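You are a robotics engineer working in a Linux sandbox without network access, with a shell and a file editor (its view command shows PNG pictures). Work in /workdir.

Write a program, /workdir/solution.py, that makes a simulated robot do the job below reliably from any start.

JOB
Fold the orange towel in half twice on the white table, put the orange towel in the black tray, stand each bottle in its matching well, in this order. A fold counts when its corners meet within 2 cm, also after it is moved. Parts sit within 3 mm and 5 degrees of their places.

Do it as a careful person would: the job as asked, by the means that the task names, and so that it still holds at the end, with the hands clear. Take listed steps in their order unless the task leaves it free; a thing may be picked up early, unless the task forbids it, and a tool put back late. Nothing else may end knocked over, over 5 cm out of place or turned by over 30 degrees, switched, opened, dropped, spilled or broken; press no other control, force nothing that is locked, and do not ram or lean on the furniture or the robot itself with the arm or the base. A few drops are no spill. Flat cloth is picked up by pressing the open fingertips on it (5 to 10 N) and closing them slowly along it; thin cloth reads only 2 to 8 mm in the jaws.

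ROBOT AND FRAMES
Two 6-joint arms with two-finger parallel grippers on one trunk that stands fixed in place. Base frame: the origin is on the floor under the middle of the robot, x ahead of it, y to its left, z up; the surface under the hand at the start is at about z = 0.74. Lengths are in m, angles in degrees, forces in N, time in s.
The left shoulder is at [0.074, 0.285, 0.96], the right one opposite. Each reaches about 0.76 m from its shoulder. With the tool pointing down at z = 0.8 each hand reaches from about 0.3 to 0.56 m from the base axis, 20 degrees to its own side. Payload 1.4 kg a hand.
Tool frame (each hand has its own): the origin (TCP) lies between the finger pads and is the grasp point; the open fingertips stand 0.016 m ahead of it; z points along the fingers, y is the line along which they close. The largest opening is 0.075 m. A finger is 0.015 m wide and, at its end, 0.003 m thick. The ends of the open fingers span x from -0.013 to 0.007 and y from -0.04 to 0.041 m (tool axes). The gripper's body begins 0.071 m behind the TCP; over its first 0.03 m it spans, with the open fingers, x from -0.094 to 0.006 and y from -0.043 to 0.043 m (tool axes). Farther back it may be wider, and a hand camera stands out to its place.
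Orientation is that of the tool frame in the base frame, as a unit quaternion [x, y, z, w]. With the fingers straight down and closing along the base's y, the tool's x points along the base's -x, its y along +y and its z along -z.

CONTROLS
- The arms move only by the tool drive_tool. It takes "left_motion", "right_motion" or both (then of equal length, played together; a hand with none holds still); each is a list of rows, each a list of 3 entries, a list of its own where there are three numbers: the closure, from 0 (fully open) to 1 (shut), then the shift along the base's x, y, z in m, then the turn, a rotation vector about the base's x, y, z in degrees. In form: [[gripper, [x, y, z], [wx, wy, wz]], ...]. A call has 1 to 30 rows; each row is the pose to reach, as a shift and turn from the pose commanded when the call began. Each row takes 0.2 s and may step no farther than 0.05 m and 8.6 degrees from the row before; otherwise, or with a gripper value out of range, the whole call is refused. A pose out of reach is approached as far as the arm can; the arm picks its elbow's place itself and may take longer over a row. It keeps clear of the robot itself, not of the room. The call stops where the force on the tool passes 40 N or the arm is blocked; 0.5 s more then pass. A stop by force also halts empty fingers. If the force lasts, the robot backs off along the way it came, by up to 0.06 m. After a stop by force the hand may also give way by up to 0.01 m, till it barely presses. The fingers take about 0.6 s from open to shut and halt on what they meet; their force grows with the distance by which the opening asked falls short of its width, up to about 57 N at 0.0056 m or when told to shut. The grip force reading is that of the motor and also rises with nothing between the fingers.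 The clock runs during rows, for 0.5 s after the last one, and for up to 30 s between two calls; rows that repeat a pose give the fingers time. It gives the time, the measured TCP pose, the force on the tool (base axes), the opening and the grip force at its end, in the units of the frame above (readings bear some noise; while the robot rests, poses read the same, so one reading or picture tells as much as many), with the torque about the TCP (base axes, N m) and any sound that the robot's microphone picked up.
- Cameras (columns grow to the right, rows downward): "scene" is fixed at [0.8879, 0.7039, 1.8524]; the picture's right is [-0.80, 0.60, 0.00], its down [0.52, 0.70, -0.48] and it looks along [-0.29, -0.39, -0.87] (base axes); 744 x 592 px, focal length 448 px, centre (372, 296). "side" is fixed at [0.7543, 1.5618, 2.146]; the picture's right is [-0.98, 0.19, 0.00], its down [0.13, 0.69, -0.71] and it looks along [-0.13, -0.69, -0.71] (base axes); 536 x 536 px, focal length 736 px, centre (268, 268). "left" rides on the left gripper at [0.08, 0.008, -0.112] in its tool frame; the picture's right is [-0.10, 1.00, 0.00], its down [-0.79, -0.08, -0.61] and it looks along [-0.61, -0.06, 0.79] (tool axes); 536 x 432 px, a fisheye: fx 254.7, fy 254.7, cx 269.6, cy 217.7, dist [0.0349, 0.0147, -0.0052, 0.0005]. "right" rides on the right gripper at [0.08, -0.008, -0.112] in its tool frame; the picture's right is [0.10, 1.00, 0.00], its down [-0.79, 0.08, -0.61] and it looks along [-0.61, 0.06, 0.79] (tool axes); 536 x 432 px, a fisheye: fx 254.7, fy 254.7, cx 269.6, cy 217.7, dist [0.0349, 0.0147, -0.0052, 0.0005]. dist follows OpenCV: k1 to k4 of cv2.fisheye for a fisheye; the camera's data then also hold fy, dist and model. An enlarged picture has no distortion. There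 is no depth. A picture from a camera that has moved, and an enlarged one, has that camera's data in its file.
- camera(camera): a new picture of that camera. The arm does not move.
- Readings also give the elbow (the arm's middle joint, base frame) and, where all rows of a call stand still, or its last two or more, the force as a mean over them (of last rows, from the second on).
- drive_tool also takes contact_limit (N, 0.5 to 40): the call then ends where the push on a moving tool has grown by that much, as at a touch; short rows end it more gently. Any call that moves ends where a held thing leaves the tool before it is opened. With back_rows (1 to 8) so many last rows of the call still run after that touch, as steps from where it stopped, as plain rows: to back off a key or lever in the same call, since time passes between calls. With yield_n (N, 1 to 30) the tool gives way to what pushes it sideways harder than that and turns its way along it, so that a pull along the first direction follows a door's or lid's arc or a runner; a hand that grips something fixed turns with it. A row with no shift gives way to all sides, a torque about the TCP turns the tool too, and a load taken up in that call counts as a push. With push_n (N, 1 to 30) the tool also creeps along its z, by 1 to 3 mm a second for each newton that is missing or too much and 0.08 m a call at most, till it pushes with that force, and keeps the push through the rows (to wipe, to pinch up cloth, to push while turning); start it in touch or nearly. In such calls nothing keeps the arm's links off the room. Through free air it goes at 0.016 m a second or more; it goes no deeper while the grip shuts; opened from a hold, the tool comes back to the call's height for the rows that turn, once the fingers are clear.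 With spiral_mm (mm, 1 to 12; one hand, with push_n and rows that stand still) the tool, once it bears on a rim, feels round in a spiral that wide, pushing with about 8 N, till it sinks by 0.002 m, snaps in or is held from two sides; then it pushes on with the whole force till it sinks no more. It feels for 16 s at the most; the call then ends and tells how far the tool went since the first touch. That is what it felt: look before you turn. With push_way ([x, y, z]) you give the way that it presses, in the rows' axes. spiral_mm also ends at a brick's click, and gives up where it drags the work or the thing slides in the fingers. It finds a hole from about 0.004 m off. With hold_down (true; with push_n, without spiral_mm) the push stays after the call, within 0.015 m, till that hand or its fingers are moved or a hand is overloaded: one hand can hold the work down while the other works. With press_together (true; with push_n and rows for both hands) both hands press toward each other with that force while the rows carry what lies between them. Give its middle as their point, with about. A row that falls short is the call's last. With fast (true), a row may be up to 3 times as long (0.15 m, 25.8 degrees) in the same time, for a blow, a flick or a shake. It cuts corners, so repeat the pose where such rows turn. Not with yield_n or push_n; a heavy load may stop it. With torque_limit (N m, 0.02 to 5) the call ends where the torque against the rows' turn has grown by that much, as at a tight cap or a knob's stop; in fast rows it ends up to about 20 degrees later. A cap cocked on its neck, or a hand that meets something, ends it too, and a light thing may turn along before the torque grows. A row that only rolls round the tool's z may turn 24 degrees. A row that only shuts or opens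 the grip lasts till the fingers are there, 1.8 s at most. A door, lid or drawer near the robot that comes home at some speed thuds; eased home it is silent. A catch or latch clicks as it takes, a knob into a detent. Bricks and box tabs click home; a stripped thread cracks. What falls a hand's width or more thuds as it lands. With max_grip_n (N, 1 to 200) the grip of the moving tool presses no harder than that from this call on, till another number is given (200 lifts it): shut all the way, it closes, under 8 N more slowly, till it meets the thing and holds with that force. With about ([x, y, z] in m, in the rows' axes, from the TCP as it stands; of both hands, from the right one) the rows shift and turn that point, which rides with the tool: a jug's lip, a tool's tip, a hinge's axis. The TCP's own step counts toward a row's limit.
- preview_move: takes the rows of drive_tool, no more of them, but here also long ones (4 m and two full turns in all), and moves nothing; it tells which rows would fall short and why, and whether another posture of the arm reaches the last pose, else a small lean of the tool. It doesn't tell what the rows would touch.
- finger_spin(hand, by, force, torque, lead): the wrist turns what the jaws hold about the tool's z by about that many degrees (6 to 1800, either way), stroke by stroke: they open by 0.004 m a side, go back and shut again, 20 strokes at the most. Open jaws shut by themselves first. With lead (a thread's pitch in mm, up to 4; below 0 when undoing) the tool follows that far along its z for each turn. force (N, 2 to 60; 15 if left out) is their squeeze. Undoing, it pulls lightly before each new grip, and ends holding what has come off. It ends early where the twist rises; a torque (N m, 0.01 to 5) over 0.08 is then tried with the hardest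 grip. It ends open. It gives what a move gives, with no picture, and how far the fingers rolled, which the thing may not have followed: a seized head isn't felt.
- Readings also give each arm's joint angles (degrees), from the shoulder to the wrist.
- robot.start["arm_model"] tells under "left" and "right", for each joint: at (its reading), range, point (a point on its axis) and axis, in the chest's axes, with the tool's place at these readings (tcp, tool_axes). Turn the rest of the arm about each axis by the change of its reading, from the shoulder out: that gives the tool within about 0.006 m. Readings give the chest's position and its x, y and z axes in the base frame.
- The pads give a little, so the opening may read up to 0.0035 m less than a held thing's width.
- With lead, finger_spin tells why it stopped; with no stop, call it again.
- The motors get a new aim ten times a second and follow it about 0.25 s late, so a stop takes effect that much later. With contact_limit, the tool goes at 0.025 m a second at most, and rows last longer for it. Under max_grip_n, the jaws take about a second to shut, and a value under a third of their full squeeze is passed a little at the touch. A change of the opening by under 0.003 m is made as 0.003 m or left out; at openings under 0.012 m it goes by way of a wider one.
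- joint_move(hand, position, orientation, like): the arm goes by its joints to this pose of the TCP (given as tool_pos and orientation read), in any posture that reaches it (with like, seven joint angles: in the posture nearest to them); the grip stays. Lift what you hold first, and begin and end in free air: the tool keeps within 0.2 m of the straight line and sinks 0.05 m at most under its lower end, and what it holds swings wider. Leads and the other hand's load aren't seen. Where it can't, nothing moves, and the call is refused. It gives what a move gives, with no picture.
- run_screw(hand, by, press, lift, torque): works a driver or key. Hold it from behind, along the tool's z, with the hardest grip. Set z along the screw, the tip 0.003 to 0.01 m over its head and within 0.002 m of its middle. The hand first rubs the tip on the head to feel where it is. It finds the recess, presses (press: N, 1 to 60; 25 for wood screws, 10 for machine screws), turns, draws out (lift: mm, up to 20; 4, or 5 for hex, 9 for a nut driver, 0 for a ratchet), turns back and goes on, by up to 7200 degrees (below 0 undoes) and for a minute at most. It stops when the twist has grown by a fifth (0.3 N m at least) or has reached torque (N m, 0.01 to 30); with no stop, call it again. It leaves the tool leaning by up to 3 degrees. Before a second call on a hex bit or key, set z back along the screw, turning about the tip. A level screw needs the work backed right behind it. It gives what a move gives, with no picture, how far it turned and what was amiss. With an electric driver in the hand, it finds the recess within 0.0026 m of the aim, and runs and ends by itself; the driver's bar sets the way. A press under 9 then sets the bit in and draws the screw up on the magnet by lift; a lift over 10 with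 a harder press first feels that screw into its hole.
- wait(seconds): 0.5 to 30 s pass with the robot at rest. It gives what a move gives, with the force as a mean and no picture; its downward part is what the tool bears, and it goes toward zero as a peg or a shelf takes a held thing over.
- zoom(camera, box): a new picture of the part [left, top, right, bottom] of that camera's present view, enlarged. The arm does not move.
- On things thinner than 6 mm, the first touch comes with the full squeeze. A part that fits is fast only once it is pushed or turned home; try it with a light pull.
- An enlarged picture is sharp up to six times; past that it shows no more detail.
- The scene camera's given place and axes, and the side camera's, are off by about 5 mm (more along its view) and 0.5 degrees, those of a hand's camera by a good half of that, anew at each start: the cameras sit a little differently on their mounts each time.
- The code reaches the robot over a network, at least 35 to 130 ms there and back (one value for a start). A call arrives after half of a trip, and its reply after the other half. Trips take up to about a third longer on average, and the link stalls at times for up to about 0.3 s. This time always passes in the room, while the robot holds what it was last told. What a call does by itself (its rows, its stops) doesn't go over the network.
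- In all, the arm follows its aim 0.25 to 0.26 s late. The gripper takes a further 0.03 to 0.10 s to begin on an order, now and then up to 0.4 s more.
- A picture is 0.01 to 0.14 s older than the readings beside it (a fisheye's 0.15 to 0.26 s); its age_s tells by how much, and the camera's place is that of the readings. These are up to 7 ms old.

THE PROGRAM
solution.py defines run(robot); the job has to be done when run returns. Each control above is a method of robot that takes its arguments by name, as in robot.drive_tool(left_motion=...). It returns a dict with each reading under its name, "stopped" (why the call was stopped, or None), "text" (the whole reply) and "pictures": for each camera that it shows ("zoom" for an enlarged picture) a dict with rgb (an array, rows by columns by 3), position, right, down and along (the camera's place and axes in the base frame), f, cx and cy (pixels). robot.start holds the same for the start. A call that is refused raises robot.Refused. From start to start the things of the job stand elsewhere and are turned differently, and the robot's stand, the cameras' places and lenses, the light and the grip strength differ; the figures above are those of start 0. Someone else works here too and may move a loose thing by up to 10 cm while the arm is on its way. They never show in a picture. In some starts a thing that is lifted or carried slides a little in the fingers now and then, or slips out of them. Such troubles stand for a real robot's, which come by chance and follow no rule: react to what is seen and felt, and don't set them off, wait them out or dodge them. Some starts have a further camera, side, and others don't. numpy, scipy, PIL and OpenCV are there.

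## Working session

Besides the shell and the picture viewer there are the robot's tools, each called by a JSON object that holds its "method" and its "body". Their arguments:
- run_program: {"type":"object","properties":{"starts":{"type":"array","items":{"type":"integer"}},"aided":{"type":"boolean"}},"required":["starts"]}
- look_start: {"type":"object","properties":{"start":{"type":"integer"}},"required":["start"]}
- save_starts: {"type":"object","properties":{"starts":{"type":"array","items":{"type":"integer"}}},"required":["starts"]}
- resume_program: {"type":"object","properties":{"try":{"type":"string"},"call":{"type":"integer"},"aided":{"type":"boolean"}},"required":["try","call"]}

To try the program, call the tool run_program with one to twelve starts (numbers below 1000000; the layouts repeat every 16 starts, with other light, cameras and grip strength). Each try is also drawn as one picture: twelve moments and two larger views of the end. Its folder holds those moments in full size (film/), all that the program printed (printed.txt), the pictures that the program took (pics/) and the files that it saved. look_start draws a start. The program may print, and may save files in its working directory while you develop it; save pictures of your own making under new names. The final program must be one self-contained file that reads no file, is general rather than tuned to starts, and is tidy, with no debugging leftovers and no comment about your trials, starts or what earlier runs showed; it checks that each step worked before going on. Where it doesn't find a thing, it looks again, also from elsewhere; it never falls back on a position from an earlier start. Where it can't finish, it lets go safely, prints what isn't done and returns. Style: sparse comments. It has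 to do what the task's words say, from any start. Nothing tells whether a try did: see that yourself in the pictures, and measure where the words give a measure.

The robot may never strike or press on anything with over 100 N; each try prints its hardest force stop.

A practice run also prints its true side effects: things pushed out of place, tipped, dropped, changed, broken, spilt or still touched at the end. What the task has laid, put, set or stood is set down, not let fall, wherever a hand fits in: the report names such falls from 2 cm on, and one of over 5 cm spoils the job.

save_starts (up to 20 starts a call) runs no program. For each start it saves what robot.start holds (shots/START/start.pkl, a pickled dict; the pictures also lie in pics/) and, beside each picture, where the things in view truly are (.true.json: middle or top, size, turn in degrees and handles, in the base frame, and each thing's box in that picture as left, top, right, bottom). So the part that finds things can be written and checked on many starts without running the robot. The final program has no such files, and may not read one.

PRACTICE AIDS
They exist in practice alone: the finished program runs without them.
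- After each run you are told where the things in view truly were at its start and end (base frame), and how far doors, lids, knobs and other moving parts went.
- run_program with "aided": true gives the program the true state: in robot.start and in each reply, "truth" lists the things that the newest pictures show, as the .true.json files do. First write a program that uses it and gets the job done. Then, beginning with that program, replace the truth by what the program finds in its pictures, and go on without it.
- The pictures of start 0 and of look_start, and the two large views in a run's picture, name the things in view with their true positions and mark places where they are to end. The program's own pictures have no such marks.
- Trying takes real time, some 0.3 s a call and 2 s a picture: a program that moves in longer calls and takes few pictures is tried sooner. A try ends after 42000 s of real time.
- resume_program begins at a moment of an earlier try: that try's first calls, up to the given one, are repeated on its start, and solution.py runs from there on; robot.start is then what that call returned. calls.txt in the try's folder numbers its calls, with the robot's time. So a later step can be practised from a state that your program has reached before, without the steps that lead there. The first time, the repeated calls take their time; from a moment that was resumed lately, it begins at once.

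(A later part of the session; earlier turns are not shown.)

```bash
cd /workdir && cat src/a_*.py src/b_*.py src/e_*.py
```

```text
"""Folds a towel twice, lays it in the tray and stands the bottles in their wells."""
import contextlib
import copy
import functools
import itertools
import math
from collections import namedtuple

import cv2
import numpy as np
from scipy.optimize import least_squares
from scipy.spatial.transform import Rotation as Rot

TABLE = 0.74
MAX_OPEN = 0.075
UP = np.array([0.0, 0.0, 1.0])
DOWN_POSE = np.diag([-1.0, 1.0, -1.0])
TIPS = np.array([0.0, 0.0, 0.016])
TIP_HALF = 0.0035
PLATE = np.array([0.163, 0.44, 0.885])
CAMERA = np.array([0.08, 0.0, -0.112])
FINGER = np.array([[0.004, 0, 0.016], [0.004, 0.003, 0.016], [-0.003, 0, 0.016], [0.006, 0.025, -0.05],
                   [0.006, 0.025, -0.065], [0.006, 0, -0.065], [-0.07, 0, -0.065]])


class Setback(Exception):
    """A step did not work out and has to be begun anew."""


def unit(v):
    v = np.asarray(v, float)
    return v / (np.linalg.norm(v, axis=-1, keepdims=True) + 1e-12)


def dist(a, b):
    return float(np.linalg.norm(np.asarray(a, float) - np.asarray(b, float)))


def at(xy, z):
    xy = np.asarray(xy, float)[..., :2]
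    return np.concatenate([xy, np.broadcast_to(z, xy.shape[:-1])[..., None]], -1)


def heading(v):
    return math.degrees(math.atan2(v[1], v[0]))


def way(deg):
    return np.stack([np.cos(np.radians(deg)), np.sin(np.radians(deg))], -1)


def wrap(deg, period=360.0):
    return (deg + period / 2) % period - period / 2


def turn(axis, deg):
    return cv2.Rodrigues(unit(axis) * math.radians(deg))[0]


def swing(a, b):
    """The least turn that takes one direction into another."""
    return turn(np.cross(a, b), math.degrees(math.atan2(np.linalg.norm(np.cross(a, b)), np.dot(a, b))))


def angle(r0, r1):
    return math.degrees(math.acos(np.clip((np.trace(r0.T @ r1) - 1) / 2, -1, 1)))


def lattice(low, high, cell):
    return np.stack(np.meshgrid(*(np.arange(a, b, cell) for a, b in zip(low, high))), -1)


def ramp(x, zero, one):
    return np.clip((x - zero) / (one - zero), 0, 1)


def tool_rot(yaw, tilt=0.0):
    """Fingers down, leaning by tilt towards yaw, closing level and across yaw."""
    return turn(UP, yaw) @ turn([0, 1, 0], -tilt) @ DOWN_POSE


def leaning(toward, deg):
    """Swings fingers that point down by deg towards a heading."""
    return turn(at(way(toward - 90), 0), deg)


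def plate_gap(points):
    """Distance of points from the plate that carries the arms."""
    return np.max([points[..., 0] - PLATE[0], np.abs(points[..., 1]) - PLATE[1], points[..., 2] - PLATE[2], 0.83 - points[..., 2]], 0)


def closure(width):
    return float(np.clip(1 - width / MAX_OPEN, 0, 1))


HUES = {'orange': (19, 11, 0.42), 'red': (358, 12, 0.38), 'yellow': (44, 13, 0.4), 'green': (125, 45, 0.26), 'blue': (220, 30, 0.3)}


def balance(rgb):
    """Colour of white in a picture, from its brighter, pale pixels."""
    p = rgb.reshape(-1, 3)[::5].astype(float)
    top = p.max(1)
    p = p[(p.min(1) > 0.55 * top) & (top < 250)]
    level = p.mean(1)
    return np.median(p[level >= np.percentile(level, 60)], 0)


class View:
    """A picture with its camera."""

    def __init__(self, pic, white):
        self.pos = np.array(pic['position'], float)
        self.rot = Rot.from_matrix(np.array([pic['right'], pic['down'], pic['along']], float).T).as_matrix()
        self.f, self.c = float(pic['f']), np.array([pic['cx'], pic['cy']], float) - 0.5
        self.k = np.array(pic['dist'], float) if pic.get('model') == 'fisheye' else None
        self.rgb = cv2.GaussianBlur((pic['rgb'] / white).astype(np.float32), (0, 0), 0.7 if self.k is not None else 1.2)
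        self.hsv = cv2.cvtColor(self.rgb, cv2.COLOR_RGB2HSV)
        rows, cols = self.rgb.shape[:2]
        self.clear = np.zeros((rows, cols), np.uint8)
        self.clear[2:-2, 2:-2] = 1
        if self.k is not None:
            self.clear[np.linalg.norm(lattice((0, 0), (cols, rows), 1) - self.c, axis=-1) > 1.08 * self.f] = 0
        self.field = self.clear.copy()

    def _bent(self, t):
        k = self.k
        return t * (1 + t * t * (k[0] + t * t * (k[1] + t * t * (k[2] + t * t * k[3]))))

    def project(self, points):
        p = (np.asarray(points, float) - self.pos) @ self.rot
        if self.k is None:
            return self.c + self.f * p[..., :2] / np.maximum(p[..., 2:], 1e-2)
        r = np.hypot(p[..., :1], p[..., 1:2]) + 1e-12
        return self.c + self.f * p[..., :2] / r * self._bent(np.minimum(np.arctan2(r, p[..., 2:]), 1.7))

    def hide(self, points, rim=0.02):
        """Marks the hull of these points as covered."""
        hull = cv2.convexHull(self.project(points).round().astype(np.int32))
        cv2.fillConvexPoly(self.clear, hull, 0)
        cv2.polylines(self.clear, [hull], True, 0, max(1, int(2 * rim * self.f)))

    def anew(self, bare=False):
        """The same picture with a mask of its own; a bare one has nothing marked as covered."""
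        view = copy.copy(self)
        view.clear = (self.field if bare else self.clear).copy()
        return view

    def uncovered(self, lines):
        """The stretches of these lines that are not marked as covered."""
        return [(run[1:], sign) for points, sign in lines
                for run in np.split(points, np.flatnonzero(self.sample(self.clear, points) < 0.99)) if len(run) > 2]

    def pick(self, image, pixels):
        u = np.asarray(pixels, np.float32)
        flat = u.reshape(-1, u.shape[-2], 2)
        out = cv2.remap(image.astype(np.float32), flat[..., 0], flat[..., 1], cv2.INTER_LINEAR)
        return out.reshape(u.shape[:-1] + image.shape[2:])

    def sample(self, image, points):
        return self.pick(image, self.project(points))

    def tint(self, name):
        """How well each pixel matches a colour, from 0 to 1."""
        hue, colour, light = np.moveaxis(self.hsv, -1, 0)
        if name == 'black':
            return ramp(light, 0.42, 0.28) * ramp(colour * light, 0.16, 0.1)
        if name == 'white':
            return ramp(light, 0.3, 0.45) * ramp(colour, 0.36, 0.24)
        middle, span, vivid = HUES[name]
        if name == 'orange':
            vivid = vivid - 0.12 * ramp(light, 0.8, 1.05)
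        return ramp(np.abs(wrap(hue - middle)), span + 2, span - 2) * ramp(colour, vivid - 0.08, vivid + 0.08) * ramp(light, 0.08, 0.16)

    def match(self, parts, places, least=0.7):
        """Score of a pattern at each place; a part is (weight, image, points as seen from the place)."""
        score = 0.0
        for weight, image, points in parts:
            u = self.project(places[..., None, :] + points)
            seen = self.pick(self.clear, u)
            score = score + weight * (self.pick(image, u) * seen).sum(-1) / np.maximum(seen.sum(-1), least * seen.shape[-1])
        return score

    def fit(self, outline, spread):
        """Parameters that lay a model's lines on the picture's edges, and the share that found an edge.

        outline(parameters) lists (points, sign): the left of the line is brighter (1), darker (-1) or just other (0).
        """
        spread = np.asarray(spread, float)
        logs = np.log(self.rgb + 0.08)
        draws = np.random.default_rng(0).standard_normal((900, len(spread)))

        def trace(z):
            lines = [(self.project(points), sign) for points, sign in outline(z * spread)]
            return (np.concatenate([(u[1:] + u[:-1]) / 2 for u, _ in lines]),
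                    np.concatenate([unit(np.diff(u, axis=0)) @ [[0, -1], [1, 0]] for u, _ in lines]),
                    np.concatenate([[sign] * (len(u) - 1) for u, sign in lines]))

        z, width = np.zeros(len(spread)), 1.2
        pixel = max(1.0, self.f / 450)
        for _ in range(2):
            u, normal, sign = trace(z)
            slope = np.stack([((trace(z + 0.05 * e)[0] - u) * normal).sum(1) / 0.05 for e in np.eye(len(z))]) / pixel
            seen = self.pick(self.clear, u) > 0.99
            if seen.sum() < 10:
                return z * spread, 0.0
            u, normal, sign, slope = u[seen], normal[seen], sign[seen], slope[:, seen]
            reach = int(np.clip(2.5 * width * np.linalg.norm(slope, axis=0).max(), 6, 45))
            ticks = np.arange(-reach, reach + 0.1, 0.5)
            line = u[:, None] + pixel * ticks[:, None] * normal[:, None]
            step = pixel * normal[:, None]
            ahead, behind = self.pick(logs, line + step), self.pick(logs, line - step)
            change = np.where(sign[:, None] == 0, np.linalg.norm(ahead - behind, axis=-1),
                              sign[:, None] * (ahead.max(-1) - behind.max(-1)))
            edges = np.maximum(change, 0) / (np.abs(change) + 0.2) * self.pick(self.clear, line)
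            mean, scatter = z.copy(), np.eye(len(z)) * width
            for _ in range(7):
                tries = mean + draws @ scatter
                shifts = (tries - z) @ slope
                blur = max(0.4, 0.3 * shifts.std(0).mean())
                soft = (edges[:, None] * np.exp(-0.5 * ((ticks[:, None] - ticks) / blur) ** 2)).max(-1)
                found = soft[np.arange(len(u)), np.clip(np.round(2 * (shifts + reach)).astype(int), 0, len(ticks) - 1)]
                best = np.argsort(0.5 * (tries ** 2).sum(1) - 100 * found.mean(1))[:40]
                mean = tries[best].mean(0)
                scatter = 1.3 * np.linalg.cholesky(np.cov(tries[best].T).reshape(len(z), -1) + 1e-6 * np.eye(len(z))).T
            z, width = mean, 0.5
        return z * spread, float((found[best[0]] > 0.25).mean())


Corner = namedtuple('Corner', 'tip out clean opening')
DIAGONALS = {'NR': 225, 'NL': 135, 'FL': 45, 'FR': 315}
ONE_LAYER, TWO_LAYERS, ROLLED = np.array([[0.001, 0.005], [0.002, 0.008], [0.005, 0.01]])


class Shape:
    """The outline of the towel as it lies, running anticlockwise, and its corners."""
    STEP = 0.002

    def __init__(self, rim, hidden, area):
        self.rim, self.hidden, self.area = rim, hidden, area
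        self.middle = (rim.min(0) + rim.max(0)) / 2
        self.corners = self._corners()

    @classmethod
    def find(cls, view, middle, half=0.42, z=TABLE + 0.005, table=None):
        cell = half / 220
        grid = at(lattice(middle[:2] - half, middle[:2] + half, cell), z)
        seen = (view.sample(view.clear, grid) > 0.5).astype(np.uint8)
        seen[[0, -1]], seen[:, [0, -1]] = 0, 0
        if table:
            seen[~table.holds(grid, -0.03)] = 0
        cloth = cv2.GaussianBlur(view.sample(view.tint('orange'), grid), (0, 0), 1.0) * seen > 0.5
        rims = cv2.findContours(cloth.astype(np.uint8), cv2.RETR_EXTERNAL, cv2.CHAIN_APPROX_NONE)[0]
        rim = max(rims, key=cv2.contourArea, default=None)
        if rim is None or cv2.contourArea(rim) < 400:
            return None
        cols, rows = rim[::-1, 0].T
        points, hidden = grid[rows, cols, :2], cv2.erode(seen, np.ones((5, 5), np.uint8))[rows, cols] == 0
        points = (np.roll(points, 1, 0) + points + np.roll(points, -1, 0)) / 3
        run = np.concatenate([[0], np.cumsum(np.linalg.norm(np.diff(points, axis=0), axis=1))])
        even = np.stack([np.interp(np.arange(0, run[-1], cls.STEP), run, c) for c in (*points.T, hidden)], -1)
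        return cls(even[:, :2], even[:, 2] > 0, cv2.contourArea(rim) * cell ** 2)

    def _corners(self):
        n = len(self.rim)
        back, ahead = (unit(np.roll(self.rim, k, 0) - self.rim) for k in (10, -10))
        bend = np.degrees(np.arctan2(back[:, 1] * ahead[:, 0] - back[:, 0] * ahead[:, 1], (back * ahead).sum(1))) % 360
        corners = []
        for i in np.flatnonzero((bend < 150) & (bend <= np.min([np.roll(bend, k) for k in range(-10, 11)], 0))):
            if self.hidden[np.arange(i - 6, i + 7) % n].any():
                continue
            arms, rough = [], 0.0
            for side in (-1, 1):
                index = (i + side * np.arange(3, 26)) % n
                points = self.rim[index[~self.hidden[index]]]
                arms.append(unit(points[len(points) // 2:].mean(0) - points[:len(points) // 2].mean(0)))
                rough = max(rough, np.abs((points - points.mean(0)) @ [-arms[-1][1], arms[-1][0]]).max())
            opening = (heading(arms[0]) - heading(arms[1])) % 360
            clean = ramp(abs(opening - 88), 32, 10) * ramp(rough, 0.005, 0.0018)
            corners.append(Corner(self.rim[i], -way(heading(arms[1]) + opening / 2), float(clean), opening))
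        return [corner for corner in corners if corner.opening < 160]

    def nearest(self, point):
        return self.rim[np.linalg.norm(self.rim - point, axis=1).argmin()]

    def masked(self, point):
        return (np.linalg.norm(self.rim[self.hidden] - point, axis=1) < 0.05).any()

    def extreme(self, out):
        """The part of the outline that lies farthest in one direction, as a corner."""
        reach = np.where(self.hidden, -9, self.rim @ out)
        return Corner(self.rim[reach > reach.max() - 0.003].mean(0), out, 0.0, 170.0)

    def corner(self, toward):
        """What serves best as the corner that points about this way."""
        out = way(toward)
        return max(self.corners + [self.extreme(out)],
                   key=lambda c: c.clean + 0.4 * ramp(c.opening, 150, 100) + 0.8 * c.out @ out + 10 * c.tip @ out)

    def quad(self):
        return {name: self.corner(out) for name, out in DIAGONALS.items()}

    def neighbour(self, name, steps):
        """The tip of the corner that comes so many steps after this one."""
        names = list(DIAGONALS)
        return self.quad[names[names.index(name) + steps - 4]].tip

    def lack(self, name, steps):
        return SIDE * (1, 2 ** 0.5)[steps == 2] - dist(self.quad[name].tip, self.neighbour(name, steps))

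    @property
    def flat(self):
        """Whether it shows four square corners a full side apart, with straight edges between them."""
        corners = list(self.quad.values())
        return all(a.clean > 0.25 and abs(dist(a.tip, b.tip) - SIDE) < 0.033 and self.strays(b.tip, a.tip) < 0.017
                   for a, b in zip(corners, corners[1:] + corners[:1]))

    def oblong(self):
        """The corners of the least rectangle round it, near right, near left, far left, far right, and how full that is."""
        middle, size, spin = cv2.minAreaRect(self.rim.astype(np.float32))
        box = cv2.boxPoints((middle, size, spin)).astype(float)
        return np.array([box[(box @ way(out)).argmax()] for out in (225, 135, 45, 315)]), self.area / (size[0] * size[1])

    def strays(self, a, b):
        """How far the outline departs from the straight line, on its way from one point to another."""
        i, j = (np.linalg.norm(self.rim - p, axis=1).argmin() for p in (a, b))
        index = np.arange(i, i + (j - i) % len(self.rim) + 1) % len(self.rim)
        return np.abs((self.rim[index] - a) @ way(heading(b - a) + 90))[~self.hidden[index]].max(initial=0)


def tip_near(view, guess, out, z, radius, band=1.0):
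    """The outermost bit of towel around a point, or None where the towel does not end there; z gives its lower and upper face."""
    grid = lattice(guess - radius, guess + radius, 0.001)
    around = (np.linalg.norm(grid - guess, axis=-1) < radius) & (np.abs((grid - guess) @ [-out[1], out[0]]) < band)
    cloth = np.all([view.sample(view.tint('orange'), at(grid, level)) > 0.5 for level in z], 0) & around
    count, labels, stats, _ = cv2.connectedComponentsWithStats(cv2.morphologyEx(cloth.astype(np.uint8), cv2.MORPH_OPEN, np.ones((3, 3), np.uint8)))
    if count < 2 or stats[1:, cv2.CC_STAT_AREA].max() < 30:
        return None
    points = grid[labels == 1 + stats[1:, cv2.CC_STAT_AREA].argmax()]
    reach = points @ out
    tip = points[reach > reach.max() - 0.0012].mean(0)
    return tip if dist(tip, guess) < radius - 0.004 and view.sample(view.clear, at([tip + 0.004 * out], z[1]))[0] > 0.5 else None


def edge_near(view, guess, out, z, radius):
    """Where the towel ends on the line through a point."""
    seen = tip_near(view, guess, out, z, radius, 0.004)
    return None if seen is None else guess + out * ((seen - guess) @ out)


def corner_near(view, guess, out, z, radius):
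    """Where the outermost edges of a corner would meet, whichever layer they belong to."""
    guess = tip_near(view, guess, out, z, radius)
    if guess is None:
        return None
    sides = way(heading(out) + np.array([45, -45]))
    edges = [edge_near(view, guess - 0.022 * other, side, z, 0.025) for side, other in (sides, sides[::-1])]
    return guess + sum(side * ((edge - guess) @ side) for side, edge in zip(sides, edges) if edge is not None)


def grip_rot(arm, point, yaw, slack=(0,), bank=np.eye(3), least=-20):
    """A turn of the hand that reaches the table here and closes about across yaw, or None."""
    best = (-1e9, None)
    for off, tilt in itertools.product(slack, range(least, 43, 4)):
        rot = bank @ tool_rot(yaw + off, tilt)
        margin = min(arm.margin(at(point, z) - rot @ TIPS, rot) for z in (TABLE - 0.012, TABLE + 0.05))
        score = min(margin, 25) - 0.1 * abs(tilt) - 0.1 * abs(wrap(off, 180)) - 0.01 * abs(wrap(yaw + off - arm.radial(point)))
        best = max(best, (score, rot, margin), key=lambda b: b[0])
    return best[1] if best[2] > 14 else None


def pinch(arm, corner, offset, rot, width, locate, within=0.003, faces=ONE_LAYER):
    """Presses the open fingertips down at an offset from a corner of the towel and shuts them along the table.

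    Gives the corner and where the fingers met. The corner is measured anew close by, unless it is too ragged for that (locate is None).
    """
    if rot is None:
        raise Setback('the towel is out of reach')
    drop = abs(rot[2, 1]) * width / 2
    pose = lambda xy, z: (at(xy, z + drop + abs(rot[2, 0]) * TIP_HALF) - rot @ TIPS, rot)
    hover = corner.tip + offset - 0.015 * rot[:2, 0]
    arm.travel(*arm.eased(at(hover, TABLE + 0.1), rot), width)
    arm.follow([arm.eased(at(hover, TABLE + 0.05 + drop), rot, 12)], 0.03)
    view = arm.look()
    seen = locate and locate(view, corner.tip, corner.out, arm.floor + faces, 0.045)
    tip = corner.tip if seen is None else seen
    beyond, *inside = view.sample(view.tint('orange'), at(tip - corner.out * np.array([[-0.035], [0.02], [0.04], [0.06]]), TABLE))
    if max(inside) < 0.5 or locate and beyond > 0.5:
        raise Setback('the towel is not where it was')
    LOG('hover', arm.hand, 1000 * (tip - corner.tip))
    give = float(np.clip(0.06 * dist(tip, arm.kin.base) ** 2, 0.005, 0.012))
    aim, deep = tip + offset + (arm.aim - arm.pos)[:2], np.clip(arm.floor, TABLE - 0.003, TABLE + 0.003) - give - 0.001
    for attempt in range(4):
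        arm.follow([pose(aim, deep + 0.04)], 0.02)
        arm.follow([pose(aim, deep)], 0.008)
        view = locate and arm.look()
        if abs(arm.lowest - TABLE) > 0.025:
            raise Setback('the hand did not get down to the table')
        arm.floor = arm.lowest
        seen = locate and locate(view, tip, corner.out, arm.floor + faces, 0.03)
        tip = tip if seen is None else seen
        miss = tip + offset - arm.tips[:2]
        LOG('touch', arm.hand, 'floor', arm.floor, 'miss', 1000 * miss, seen is None, rig_force(arm))
        if attempt == 3 or np.linalg.norm(miss) < within and arm.floor - deep > give / 2:
            break
        aim, deep = aim + miss, min(arm.floor - give, TABLE)
        arm.shift(UP * (arm.floor + 0.025 - deep))
    wanted = 8 if drop < 0.003 else 3
    if arm.force[2] > wanted + 5:
        deep = max(deep, arm.floor - max(0.003, (arm.floor - deep) * (wanted + 3) / arm.force[2]))
    for _ in range(3):
        if arm.force[2] > wanted:
            break
        deep, before = deep - 0.004, arm.floor
        arm.follow([pose(aim, deep)])
        arm.floor = arm.lowest
        if before - arm.floor < 0.0015:
            break
    shut = arm.shut_along([pose(aim, deep - drop * ramp(row, 0.5, 10)) for row in range(1, 14)], 3, max_grip_n=40)
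    grip = arm.tips[:2]
    LOG('shut', arm.hand, 1000 * (arm.tips - at(tip + offset, arm.floor)), rig_force(arm))
    arm.follow([pose(aim, arm.floor + 0.025 - drop)], 0.02)
    LOG('held', arm.hand, arm.width)
    if not shut or arm.width < 0.001:
        raise Setback('the fingers did not catch the towel')
    return tip, grip


def scoop(arm, corner, offset, rot, width, locate, faces):
    """A pinch with a banked hand, tried up to three times, each a little otherwise."""
    if rot is None:
        raise Setback('the towel is out of reach')
    closing = rot[:2, 1] * math.copysign(1, rot[:2, 1] @ offset)
    for left, deeper, bank in ((2, 0, 0), (1, 0.003, -2), (0, 0, 2)):
        try:
            return pinch(arm, corner, offset + deeper * closing, leaning(heading(closing), bank) @ rot, width, locate, faces=faces)
        except Setback as setback:
            LOG('setback', setback)
            let_go(arm)
            if not left:
                raise


def let_go(arm, width=0.04, back=np.zeros(2)):
    arm.open(width, max_grip_n=200)
    arm.shift(at(back, 0.015))
    arm.travel(*arm.eased(at(arm.tips, TABLE + 0.12), arm.aim_rot))
```

```bash
cd /workdir && cat src/d_*.py src/h_*.py; cat dev/s2.py; cat dev/dbg2.py
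```

```text
class Kinematics:
    """Closed-form reach of one arm, with lengths taken from the arm model."""

    def __init__(self, model, chest):
        p, axes = np.array(model['point']), np.array(model['axis'])
        self.base, self.height = p[0][:2] + chest[:2], p[1][2] + chest[2]
        self.offset = dist(p[1][:2], p[0][:2])
        self.upper, self.fore = dist(p[3], p[1]), dist(p[4], p[3])
        self.kink = model['at'][3] - math.degrees(math.acos(unit(p[3] - p[1]) @ unit(p[4] - p[3])))
        centre = p[6] + axes[6] * ((p[5] - p[6]) @ axes[6])
        self.wrist = dist(centre, p[4])
        self.centre = np.array(model['tool_axes']) @ (centre - np.array(model['tcp']))

    def angles(self, pos, rot):
        """The six joints' angles for a pose, in radians, and how far the arm could still stretch."""
        w = pos + rot @ self.centre
        slew = math.atan2(w[1] - self.base[1], w[0] - self.base[0])
        c, s = math.cos(slew), math.sin(slew)
        x, y, z = (np.array([[c, s, 0], [-s, c, 0], [0, 0, 1]]) @ rot).T
        pitch = math.atan2(z[0], z[2]) % (2 * math.pi)
        out = math.hypot(w[0] - self.base[0], w[1] - self.base[1]) - self.offset - self.wrist * math.sin(pitch)
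        up = w[2] - self.height - self.wrist * math.cos(pitch)
        span = math.hypot(out, up)
        bend = math.acos(max(-1, min(1, (span ** 2 - self.upper ** 2 - self.fore ** 2) / (2 * self.upper * self.fore))))
        shoulder = math.atan2(out, up) - math.atan2(self.fore * math.sin(bend), self.upper + self.fore * math.cos(bend))
        roll = -math.atan2(*(v[0] * math.cos(pitch) - v[2] * math.sin(pitch) for v in (y, x)))
        side = -math.atan2(z[1], math.hypot(z[0], z[2]))
        return np.array([slew, shoulder, bend, pitch - shoulder - bend, side, roll]), self.upper + self.fore - span

    def pose(self, angles):
        links, slopes = np.array([self.upper, self.fore, self.wrist]), np.cumsum(angles[1:4])
        slew = cv2.Rodrigues(UP * angles[0])[0]
        rot = slew
        for axis in ([0, slopes[2], 0.0], [angles[4], 0, 0.0], [0.0, 0, angles[5]]):
            rot = rot @ cv2.Rodrigues(np.array(axis))[0]
        w = slew @ [self.offset + links @ np.sin(slopes), 0, self.height + links @ np.cos(slopes)]
        return w + [*self.base, 0] - rot @ self.centre, rot

    def offset_pose(self, pos, rot, offsets):
        """The pose that results when the joints stand off by so much."""
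        angles = self.angles(pos, rot)[0]
        moved, turned = self.pose(angles + offsets)
        return pos + moved - self.pose(angles)[0], turned

    def margin(self, pos, rot, offsets, most_roll):
        """Room left to the nearest limit, in degrees or, for the stretch, millimetres."""
        angles, stretch = self.angles(pos, rot)
        slew, shoulder, bend, wrist, side, roll = np.degrees(angles - offsets)
        return min(1000 * stretch, 170 - bend - self.kink, 88 - abs(wrist - self.kink), 88 - abs(side), most_roll - abs(roll),
                   118 - shoulder, shoulder + 60, 120 - abs(slew))


def between(a, b, t):
    """A pose between two; the hand turns about the vertical the way that faces away from the robot."""
    first, last = (Rot.from_matrix(pose[1] @ DOWN_POSE).as_euler('YXZ') for pose in (a, b))
    if angle(a[1], b[1]) < 60:
        rot = Rot.from_rotvec(Rot.from_matrix(b[1] @ a[1].T).as_rotvec() * t).as_matrix() @ a[1]
    else:
        rot = Rot.from_euler('YXZ', first + (last - first) * t).as_matrix() @ DOWN_POSE
    return a[0] + (b[0] - a[0]) * t, rot


class Arm:
    """One arm: keeps the commanded pose, turns paths into rows and looks through the hand's camera."""

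    def __init__(self, rig, hand):
        self.rig, self.hand = rig, hand
        start = rig.robot.start
        self.kin = Kinematics(start['arm_model'][hand], np.array(start['chest position']))
        self.white, self.floor = balance(start['pictures'][hand]['rgb']), TABLE
        self.offsets, self.mount, self.calibrated = np.zeros(6), np.zeros(3), 0.85
        self.aim, self.aim_rot, self.grip = self.pos, self.rot, closure(self.width)

    def true(self, pos, rot, sign=1):
        """A pose as read with the joints' offsets taken out or, with sign -1, the other way round."""
        return self.kin.offset_pose(pos, rot, sign * self.offsets)

    def correct(self, offsets):
        aim = self.true(self.aim, self.aim_rot, -1)
        self.offsets = offsets
        self.aim, self.aim_rot = self.true(*aim)

    def margin(self, pos, rot, most_roll=124):
        return self.kin.margin(pos, rot, self.offsets, most_roll)

    @property
    def read(self):
        last = self.rig.last
        return np.array(last[self.hand + '_tool_pos'], float), Rot.from_quat(last[self.hand + '_orientation']).as_matrix()

    @property
    def pos(self):
        return self.true(*self.read)[0]

    @property
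    def rot(self):
        return self.true(*self.read)[1]

    @property
    def width(self):
        return float(self.rig.last[self.hand + '_width'])

    @property
    def force(self):
        return np.array(self.rig.last[self.hand + '_contact_force'], float)

    @property
    def tips(self):
        return self.pos + self.rot @ TIPS

    @property
    def lowest(self):
        return self.tips[2] - np.abs(self.rot[2, :2]) @ [TIP_HALF, self.width / 2]

    def radial(self, point):
        return heading(point[:2] - self.kin.base)

    def eased(self, point, rot, need=16, about=TIPS):
        """The pose that puts a point of the tool here, leaned and rolled no more than the reach asks for."""
        best = (-1e9, None)
        for deg in sorted(range(-30, 80, 2), key=abs):
            lean = leaning(self.radial(point), deg) @ rot
            roll = math.degrees(self.kin.angles(point - lean @ about, lean)[0][5] - self.offsets[5])
            lean = lean @ turn(UP, np.clip(roll, -116, 116) - roll)
            pos = point - lean @ about
            best = max(best, (self.margin(pos, lean, 134) - 0.02 * abs(deg), (pos, lean)), key=lambda b: b[0])
            if best[0] > need:
                break
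        return best[1]

    def steps(self, path, step=0.04, count=None):
        """Poses one row apart along a path of (position, rotation)."""
        poses, a = [], (self.aim, self.aim_rot)
        for b in path:
            n = count or max(1, math.ceil(dist(a[0], b[0]) / step - 1e-6), math.ceil(angle(a[1], b[1]) / 7.4))
            while True:
                leg = [between(a, b, i / n) for i in range(n + 1)]
                if max(angle(u[1], v[1]) for u, v in zip(leg, leg[1:])) <= 7.5:
                    break
                n += 1
            poses, a = poses + leg[1:], b
        return poses

    def rows(self, poses):
        """The rows for these poses; the grip may be a list of closures, of which the last one stays."""
        origin, turned = self.true(self.aim, self.aim_rot, -1)
        grips = np.concatenate([np.atleast_1d(self.grip), np.full(len(poses), np.ravel(self.grip)[-1])])
        self.grip = float(grips[-1])
        return [[float(grip), (pos - origin).tolist(), Rot.from_matrix(rot @ turned.T).as_rotvec(degrees=True).tolist()]
                for grip, (pos, rot) in zip(grips, (self.true(*pose, -1) for pose in poses))]

    def follow(self, path, step=0.04, **options):
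        return self.rig.play({self: self.steps(path, step)}, **options)

    def shift(self, by, step=0.02, **options):
        return self.follow([(self.aim + by, self.aim_rot)], step, **options)

    def nudge(self, by, turned=np.eye(3), rise=0.02):
        """Corrects the pose by coming at it anew from above and from one side, so that the joints' friction always acts alike."""
        aim, rot = self.aim + by, turned @ self.aim_rot
        out = at(aim[:2] - self.kin.base, 0)
        aside = 0.01 * (np.cross(UP, out) - out)
        return self.follow([(aim + UP * rise + aside, rot), (aim + UP * rise * 0.6, rot), (aim, rot)], 0.012)

    def travel(self, pos, rot, width=None):
        """Goes to a pose by way of a height that is clear of all things."""
        if width is not None:
            self.grip = closure(width)
        a, b = (self.aim, self.aim_rot), (pos, rot)
        if dist(a[0][:2], b[0][:2]) > 0.03 or angle(a[1], b[1]) > 25:
            corners = [a] + [(at(p, max(p[2], TABLE + 0.17 + 0.06 * abs(r[2, 0]))), r) for p, r in (a, b)] + [b]
        else:
            corners = [a, b]
        path = []
        for u, v in zip(corners, corners[1:]):
            n = math.ceil(max(dist(u[0], v[0]) / 0.04, angle(u[1], v[1]) / 6.5) - 1e-3)
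            path += [self.eased(*between(u, v, (i + 1) / n), 10, np.zeros(3)) for i in range(n)]
        return self.follow(path[:-1] + [b], 0.044)

    def open(self, width, rows=2, **options):
        self.grip = closure(width)
        return self.rig.play({self: [(self.aim, self.aim_rot)] * rows}, **options)

    def shut_along(self, poses, lead, **options):
        """Shuts the fingers evenly along these poses; they are told to be shut some rows before the last."""
        self.grip = np.minimum(np.linspace(self.grip, 1 + (1 - self.grip) * lead / (len(poses) - lead), len(poses) + 1)[1:], 1)
        return self.rig.play({self: poses}, **options) or self.open(0, 5)

    def look(self):
        self.rig.wait()
        pic = self.rig.robot.camera(camera=self.hand)['pictures'][self.hand]
        view, (pos, rot) = View(pic, self.white), self.read
        view.pos, view.rot = self.pos + self.rot @ ((view.pos - pos) @ rot + self.mount), self.rot @ rot.T @ view.rot
        if self.width > 0.055 and self.calibrated < 0.95:
            self.calibrate(view)
        hide_hand(view, self.pos, self.rot, self.width)
        hide_plate(view)
        return view

    @staticmethod
    def coverage(points, pos, rot):
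        """The share of these points that the camera sees past the fingers from a pose."""
        rays = unit((points - pos) @ rot - CAMERA)
        ahead = np.degrees(np.arctan2(-rays[:, 0], rays[:, 2]))
        return (ramp(ahead, -10, -4) * ramp(ahead, np.where(np.abs(rays[:, 1]) < 0.17, 48, 32), 26) * (np.abs(rays[:, 1]) < 0.7)).mean()

    def overlook(self, points):
        """Looks at these points from where the camera best takes them in."""
        middle, best = points.mean(0), (-1e9, None)
        for back, z, tilt, spin in itertools.product(np.arange(-0.06, 0.31, 0.03), np.arange(0.93, 1.14, 0.025),
                                                     range(0, 46, 5), (0, -30, 30)):
            out = self.radial(middle)
            pos, rot = at(middle[:2] - back * way(out), z), leaning(out, tilt) @ tool_rot(out + spin)
            if pos[0] < 0.2 or self.margin(pos, rot) < 12:
                continue
            eye = pos + rot @ CAMERA - middle
            slant = math.degrees(math.acos(unit(eye)[2]))
            score = self.coverage(points, pos, rot) - 0.003 * slant - 0.2 * np.linalg.norm(eye) - 0.0003 * abs(spin)
            best = max(best, (score, (pos, rot)), key=lambda b: b[0])
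        self.travel(*best[1], MAX_OPEN)
        return self.look()

    def vantages(self, points, count):
        """Poses that all have these points in view and differ as much as they can."""
        draws, poses = np.random.default_rng(0).uniform(-1, 1, (3000, 6)), []
        for x, y, z, spin, ahead, aside in draws:
            pos = at(points.mean(0)[:2] + [0.17 * x - 0.05, 0.28 * y], 1.01 + 0.08 * z)
            out = self.radial(pos)
            rot = leaning(out, 20 + 25 * ahead) @ leaning(out + 90, 25 * aside) @ tool_rot(out + 70 * spin)
            if pos[0] > 0.23 and self.margin(pos, rot) > 14:
                poses.append((self.coverage(points, pos, rot), pos, rot))
        poses = [pose[1:] for pose in sorted(poses, key=lambda pose: -pose[0])[:40]]
        angles = np.array([self.kin.angles(*pose)[0] for pose in poses]) * [1, 1, 1, 1, 1, 0.3]
        chosen = [0]
        while len(chosen) < count:
            chosen.append(np.linalg.norm(angles[:, None] - angles[chosen], axis=-1).min(1).argmax())
        return [poses[i] for i in chosen]

    def calibrate(self, view):
        """Measures how the camera sits on its mount from the outline of the open fingers."""
        corners = np.array([[-0.0186, 0.0228], [0.0022, 0.0043], [0.0019, 0.0014], [-0.0074, 0.0013], [-0.0327, 0.0062]])
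        edge = np.concatenate([np.linspace(a, b, 4, endpoint=False) for a, b in zip(corners, corners[1:])])
        edge, pos, rot = at(edge + [0, self.width / 2], TIPS[2]), self.pos, self.rot
        x, found = view.fit(lambda x: [(pos + (e + at(x, 0)) @ rot.T, 1) for e in (edge[::-1], edge * [1, -1, 1])], [0.003, 0.003])
        if found > self.calibrated:
            self.mount, self.calibrated = self.mount - at(x, 0), found
            view.pos = view.pos - rot @ at(x, 0)
            LOG('mount', self.hand, 1000 * self.mount, found)

    def park(self):
        side = math.copysign(1, self.kin.base[1])
        self.travel(*self.eased(np.array([0.28, 0.42 * side, 0.98]), tool_rot(20 * side)), MAX_OPEN)


class Rig:
    """Both arms and the latest readings."""

    def __init__(self, robot):
        self.robot, self.last = robot, robot.start
        self.left, self.right = Arm(self, 'left'), Arm(self, 'right')

    def play(self, plans, **options):
        """Runs poses on one or both arms; tells whether they got there."""
        n = max(len(poses) for poses in plans.values())
        for i in range(0, n, 30):
            parts = {arm: (poses + poses[-1:] * n)[i:min(n, i + 30)] for arm, poses in plans.items()}
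            self.last = self.robot.drive_tool(**options, **{arm.hand + '_motion': arm.rows(poses) for arm, poses in parts.items()})
            arrived, short = not self.last['stopped'], 'out of reach' in self.last['text']
            for arm, poses in parts.items():
                arm.aim, arm.aim_rot = poses[-1]
                astray = dist(arm.pos, arm.aim) > (0.012 if short else 0.045) or angle(arm.rot, arm.aim_rot) > (3 if short else 12)
                LOG('call', arm, astray)
                if astray or self.last['stopped']:
                    arm.aim, arm.aim_rot, arrived = arm.pos, arm.rot, False
            if not arrived:
                return False
        return True

    def together(self, paths, step=0.03, **options):
        """Moves both arms through paths of equally many legs, leg by leg in step."""
        plans, start = {arm: [] for arm in paths}, {arm: (arm.aim, arm.aim_rot) for arm in paths}
        for legs in zip(*paths.values()):
            n = max(len(arm.steps([leg], step)) for arm, leg in zip(paths, legs))
            for arm, leg in zip(paths, legs):
                plans[arm] += arm.steps([leg], count=n)
                arm.aim, arm.aim_rot = leg
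        for arm in paths:
            arm.aim, arm.aim_rot = start[arm]
        return self.play(plans, **options)

    def wait(self):
        self.last = self.robot.wait(seconds=0.5)


def find_tray(arm, known=None):
    """Looks for the tray where it was last seen, else all over the table."""
    middle = known.middle[:2] if known else np.array([0.4, -0.1])
    for shift in ([0, 0], [0, 0.06], [0.08, 0], [-0.08, 0], [0, -0.1], [0.1, 0.1], [-0.08, 0.1]):
        view = arm.overlook(at(middle + shift + box_rim(TRAY_HALF + (0 if known else 0.03), 3), TABLE + RIM / 2))
        tray = Tray.find(view, known and known.colours)
        if tray:
            return Tray(at(tray.middle, TABLE + RIM), heading(tray.rot[:, 0]), tray.colours)
    raise Setback('the tray is not to be seen')


def true_arms(rig):
    """Finds the offsets of both arms' joints from several views of the tray, and gives the tray."""
    arms, sights = [rig.right, rig.left], []
    rig.left.park()
    tray = find_tray(rig.right)

    def misfit(x):
        level, rows = turn(UP, x[14]), [x[:12] / 0.03, x[14:] / 2]
        for i, read, middle, rot in sights:
            pos, turned = arms[i].kin.offset_pose(*read, x[6 * i:6 * i + 6])
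            rows += [(pos + turned @ middle - at(x[12:14], TABLE + RIM)) / 0.003,
                     cv2.Rodrigues(turned @ rot @ level.T)[0].ravel() / [0.01, 0.01, 0.005]]
        return np.concatenate(rows)

    x = np.concatenate([np.zeros(12), tray.middle[:2], [0.0]])
    for i, arm in enumerate(arms):
        for pose in arm.vantages(at(tray.middle[:2] + box_rim(TRAY_HALF, 3), TABLE + RIM), 5):
            arm.travel(*pose, MAX_OPEN)
            seen = Tray.find(arm.look(), tray.colours)
            LOG('tray', arm.hand, seen and 1000 * seen.middle, seen and Rot.from_matrix(seen.rot).as_rotvec(degrees=True))
            if seen:
                sights.append((i, arm.read, (seen.middle - arm.pos) @ arm.rot, arm.rot.T @ seen.rot))
                x = least_squares(misfit, x, loss='soft_l1', f_scale=2).x
                arm.correct(x[6 * i:6 * i + 6])
        arm.park()
    rig.right.correct(x[:6])
    tray = Tray(at(x[12:14], TABLE + RIM), x[14], tray.colours)
    LOG('offsets', np.degrees(x[:6]), np.degrees(x[6:12]), 1000 * x[12:14], x[14], np.abs(misfit(x)).mean())
    LOG('keep', rig, tray)
    return tray


def run(robot):
    rig, undone = Rig(robot), ['fold the towel and put it in the tray', 'stand the bottles in their wells']
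    try:
        towel = TowelJob(rig, true_arms(rig))
        if towel.work():
            del undone[0]
            LOG('stage', 'bottles')
            undone = [f'stand the {colour} bottle in its well' for colour in BottleJob(rig, towel.tray, towel.table).stand_all()]
    except Setback as setback:
        print('Stopped:', setback)
    for arm in (rig.right, rig.left):
        arm.park()
    print('Not done: ' + '; '.join(undone) if undone else 'Done.')
# s2.py RUN [starts]: corner offsets after fold 1, after the swivel, after fold 2, before and after stowing
import sys,glob,re
for d in sorted(glob.glob(f'/workdir/runs/{sys.argv[1]}_start*'),key=lambda d:int(d.split('start')[-1])):
    if len(sys.argv)>2 and d.split('start')[-1] not in sys.argv[2:]: continue
    L=open(d+'/log.txt').read().split('\n'); out=[]
    for i,l in enumerate(L):
        if '] oblong' in l or '] stowed' in l:
            s=next((x for x in (L[i+1:i+3] if 'oblong' in l else L[i-1:i-3:-1]) if '] snap' in x),'')
            m=re.match(r'\[(\d+) p(\d+)\] snap (.*)',s)
            if m:
                t=m.group(3)
                t=re.sub(r'\(\d+ -?\d+ 7\d\d\) ','',t).replace('(','').replace(')',',').replace('ALL ','')
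                out.append(f'{m.group(1)}:{"T" if "stowed" in l else ""} {t}')
        if '] setback' in l: out.append('!'+l.split('setback the')[-1][:22])
    print(d.split('start')[-1].rjust(3),' | '.join(out).replace(', ',',').replace(',,','').replace(', |',' |')[:330])


import os, pickle, traceback
np.set_printoptions(precision=4, suppress=True, linewidth=200)
_log = open('log.txt', 'a', buffering=1)
_state = {'t': 0, 'calls': 0, 'pic': 0, 'marks': []}


def rig_force(arm):
    return arm.rig.last[arm.hand + '_contact_force']


def stack(C):
    M = (1000 * C).round().astype(int)
    print('   raw', M.tolist(), file=_log)
    if max(dist(p, q) for p in C for q in C) > 0.3 and np.ptp(C[:, 0]) > np.ptp(C[:, 1]):
        M = M[np.argsort(M[:, 0])]
        return [v.tolist() for pair in (M[:2], M[2:]) for pair in [pair[np.argsort(pair[:, 2])]] for v in (pair[0], pair[1] - pair[0])]
    if max(dist(p, q) for p in C for q in C) < 0.1:
        M = M[np.argsort(M[:, 2])]
        return ('ALL', round(1000 * max(dist(p[:2], q[:2]) for p in C for q in C)), M[0].tolist(), (M[1:] - M[0]).tolist())
    M = M[np.argsort(M[:, 1])]
    out = []
    for pair in (M[:2], M[2:]):
        pair = pair[np.argsort(pair[:, 2])]
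        out += [pair[0].tolist(), (pair[1] - pair[0]).tolist()]
    return out


NAMES = {'green': 'wax', 'yellow': 'compound', 'blue': 'sealant', 'red': 'polish', 'white': 'glaze'}


def true_of(name):
    return next((t for t in _state.get('all', []) if t['name'] == name and 'centre' in t), None)


def _fmt(a):
    if isinstance(a, Bottle):
        t = true_of(NAMES[a.colour] + ' bottle')
        return f'foot {_fmt(1000 * a.foot)} err {t and _fmt(1000 * (a.point(a.height / 2) - t["centre"]))}'
    if isinstance(a, (float, np.floating)):
        return f'{a:.4f}'
    if isinstance(a, np.ndarray) and a.size and np.abs(a).max() > 1.5:
        return str(a.round(1))
    if isinstance(a, (list, tuple)):
        return '(' + ' '.join(_fmt(b) for b in a) + ')'
    return str(a)


def LOG(tag, *a):
    if tag == 'call':
        arm, astray = a
        known = ('time', 'left_', 'right_', 'chest', 'left joints', 'right joints', 'stops so far')
        ex = ' | '.join(l for l in arm.rig.last['text'].split('\n') if not l.startswith(known))
        if not (ex or astray):
            return
        a = (arm.hand, 'astray' if astray else '', 1000 * (arm.pos - arm.aim), round(angle(arm.rot, arm.aim_rot), 1), ex[:160])
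    if tag in ('shape', 'pull'):
        _state['marks'].append((_state['pic'], tag, (a[0].rim, a[0].hidden, [tuple(c) for c in a[0].corners]) if tag == 'shape' else (a[0][1], tuple(a[0][2]), a[0][3])))
        pickle.dump(_state['marks'], open('marks.pkl', 'wb'))
        a = (a[0].area / SIDE ** 2, a[0].hidden.mean(), _state.get('towel')) if tag == 'shape' else (a[0][0], a[0][1], a[0][2].tip, a[0][2].clean, a[0][3])
    if tag == 'keep':
        rig, tray = a
        pickle.dump(({x.hand: (x.offsets, x.mount) for x in (rig.left, rig.right)}, vars(tray)), open(f'/workdir/dev/starts/{start_no()}_cal.pkl', 'wb'))
        return
    if tag == 'hang' and not _state.get('hang'):
        return
    if tag in ('snap', 'hang'):
        tag = 'snap'
        if not _state.get('aided'):
            return
        rig, P, half = a
        if 'scene' not in _state:
            _state['scene'] = View(rig.robot.start['pictures']['scene'], 255.0)
        v = _state['scene']
        c, h = v.project(P), half * v.f / ((P - v.pos) @ v.rot[:, 2])
        H, W = v.rgb.shape[:2]
        rig.robot.zoom(camera='scene', box=[int(max(0, c[0] - h * W / H)), int(max(0, c[1] - h)), int(min(W, c[0] + h * W / H)), int(min(H, c[1] + h))])
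        C = _state.get('corners')
        a = () if C is None else stack(C)
    if tag == 'stub':
        arm, out = a
        seen = tip_near(arm.look(), arm.tips[:2], out, arm.tips[2] + 0.003, 0.04)
        C = _state['corners']
        a = (arm.hand, None if seen is None else 1000 * (seen - arm.tips[:2]), 1000 * (C[np.linalg.norm(C - arm.tips, axis=1).argmin()] - arm.tips))
    if tag == 'side':
        if not _state.get('close'):
            return
        a[0].robot.zoom(camera='left', box=[90, 10, 450, 300])
        tag, a = 'snap', stack(_state['corners'])
    if tag == 'landed':
        if not _state.get('close'):
            return
        for arm in (a[0].left, a[0].right)[:3 - len(a)]:
            arm.look([150, 110, 390, 303])
        a = [round(arm.lowest - arm.floor, 4) for arm in (a[0].left, a[0].right)]
    if tag == 'sight':
        b, t = true_of(NAMES[a[-1]] + ' bottle'), true_of('black tray')
        if b and t:
            well = np.array(t['centre']) + turn(UP, t['yaw'] + 90) @ [(a[-2] - 2) * WELL_PITCH, WELL_ROW, 0.015]
            a = (*a[:-2], 'true', 1000 * (well - at(b['centre'], b['foot_top_z'][0])), b['tilt'])
    if tag == 'placed':
        b, t = true_of(NAMES[a[1]] + ' bottle'), true_of('black tray')
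        a = (a[1], b and (b['centre'], b['tilt']), t and (t['centre'], t['yaw']))
    if tag == 'truth':
        a = (*a, _state.get('towel'))
    print(f"[{_state['calls']} p{_state['pic']}]", tag, *map(_fmt, a), file=_log)


class Proxy:
    def __init__(self, robot):
        self._r, self.Refused = robot, robot.Refused
        self.start = robot.start
        _state['aided'] = 'truth' in self.start
        if self.start['time'] > 0.1:
            self.start.update(robot.wait(seconds=0.5))
            _state['aided'] = True
            self.start.update(pickle.load(open(f'/workdir/dev/starts/{start_no()}.pkl', 'rb')))
        else:
            os.makedirs('/workdir/dev/starts', exist_ok=True)
            pickle.dump({k: self.start[k] for k in ('arm_model', 'pictures')}, open(f'/workdir/dev/starts/{start_no()}.pkl', 'wb'))

    def __getattr__(self, name):
        def call(**k):
            r = getattr(self._r, name)(**k)
            _state['calls'] += 1
            _state['t'] = r.get('time', _state['t'])
            if name in ('camera', 'zoom'):
                _state['pic'] += 1
                _state['all'] = r.get('truth', [])
                for t in r.get('truth', []):
                    if t['name'] == 'black tray' and 'centre' in t:
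                        if dist(t['centre'], _state.setdefault('tray', t['centre'])) > 0.0015:
                            LOG('traymoved', 1000 * (np.array(t['centre']) - _state['tray']))
                            _state['tray'] = t['centre']
                    if t['name'] == 'orange towel' and 'own_corners' in t:
                        _state['corners'] = np.array(t['own_corners'])
                        _state['towel'] = (1000 * _state['corners'][:, :2]).round().astype(int).tolist(), t['lies_open']
            return r
        return call


def start_no():
    return int(os.getcwd().split('start')[-1].split('_')[0])


def resumed(robot):
    rig = Rig(robot)
    arms, tray = pickle.load(open(f'/workdir/dev/starts/{start_no()}_cal.pkl', 'rb'))
    for arm in (rig.left, rig.right):
        arm.offsets, arm.mount = arms[arm.hand]
        arm.aim, arm.aim_rot = arm.pos, arm.rot
    t = Tray(tray['middle'], 0)
    vars(t).update(tray)
    return rig, t


_run = run


def run(robot):
    try:
        globals().get('stage', _run)(Proxy(robot))
        LOG('end', _state['t'])
    except Exception:
        LOG('crash', traceback.format_exc())


def cached(robot):
    if robot.start['time'] < 0.1 and not os.path.exists(f'/workdir/dev/starts/{start_no()}_cal.pkl'):
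        rig = Rig(robot)
        return rig, true_arms(rig)
    rig, tray = resumed(robot)
    if robot.start['time'] < 0.1:
        rig.left.park()
        rig.right.park()
    return rig, tray


def keep_view(name, views, **more):
    pickle.dump(dict(views=[(v.pos, v.rot, v.f, v.c, v.k, v.rgb.astype(np.float16), v.clear) for v in views], corners=_state.get('corners'), **more), open(f'{name}_{_state["pic"]}.pkl', 'wb'))
```

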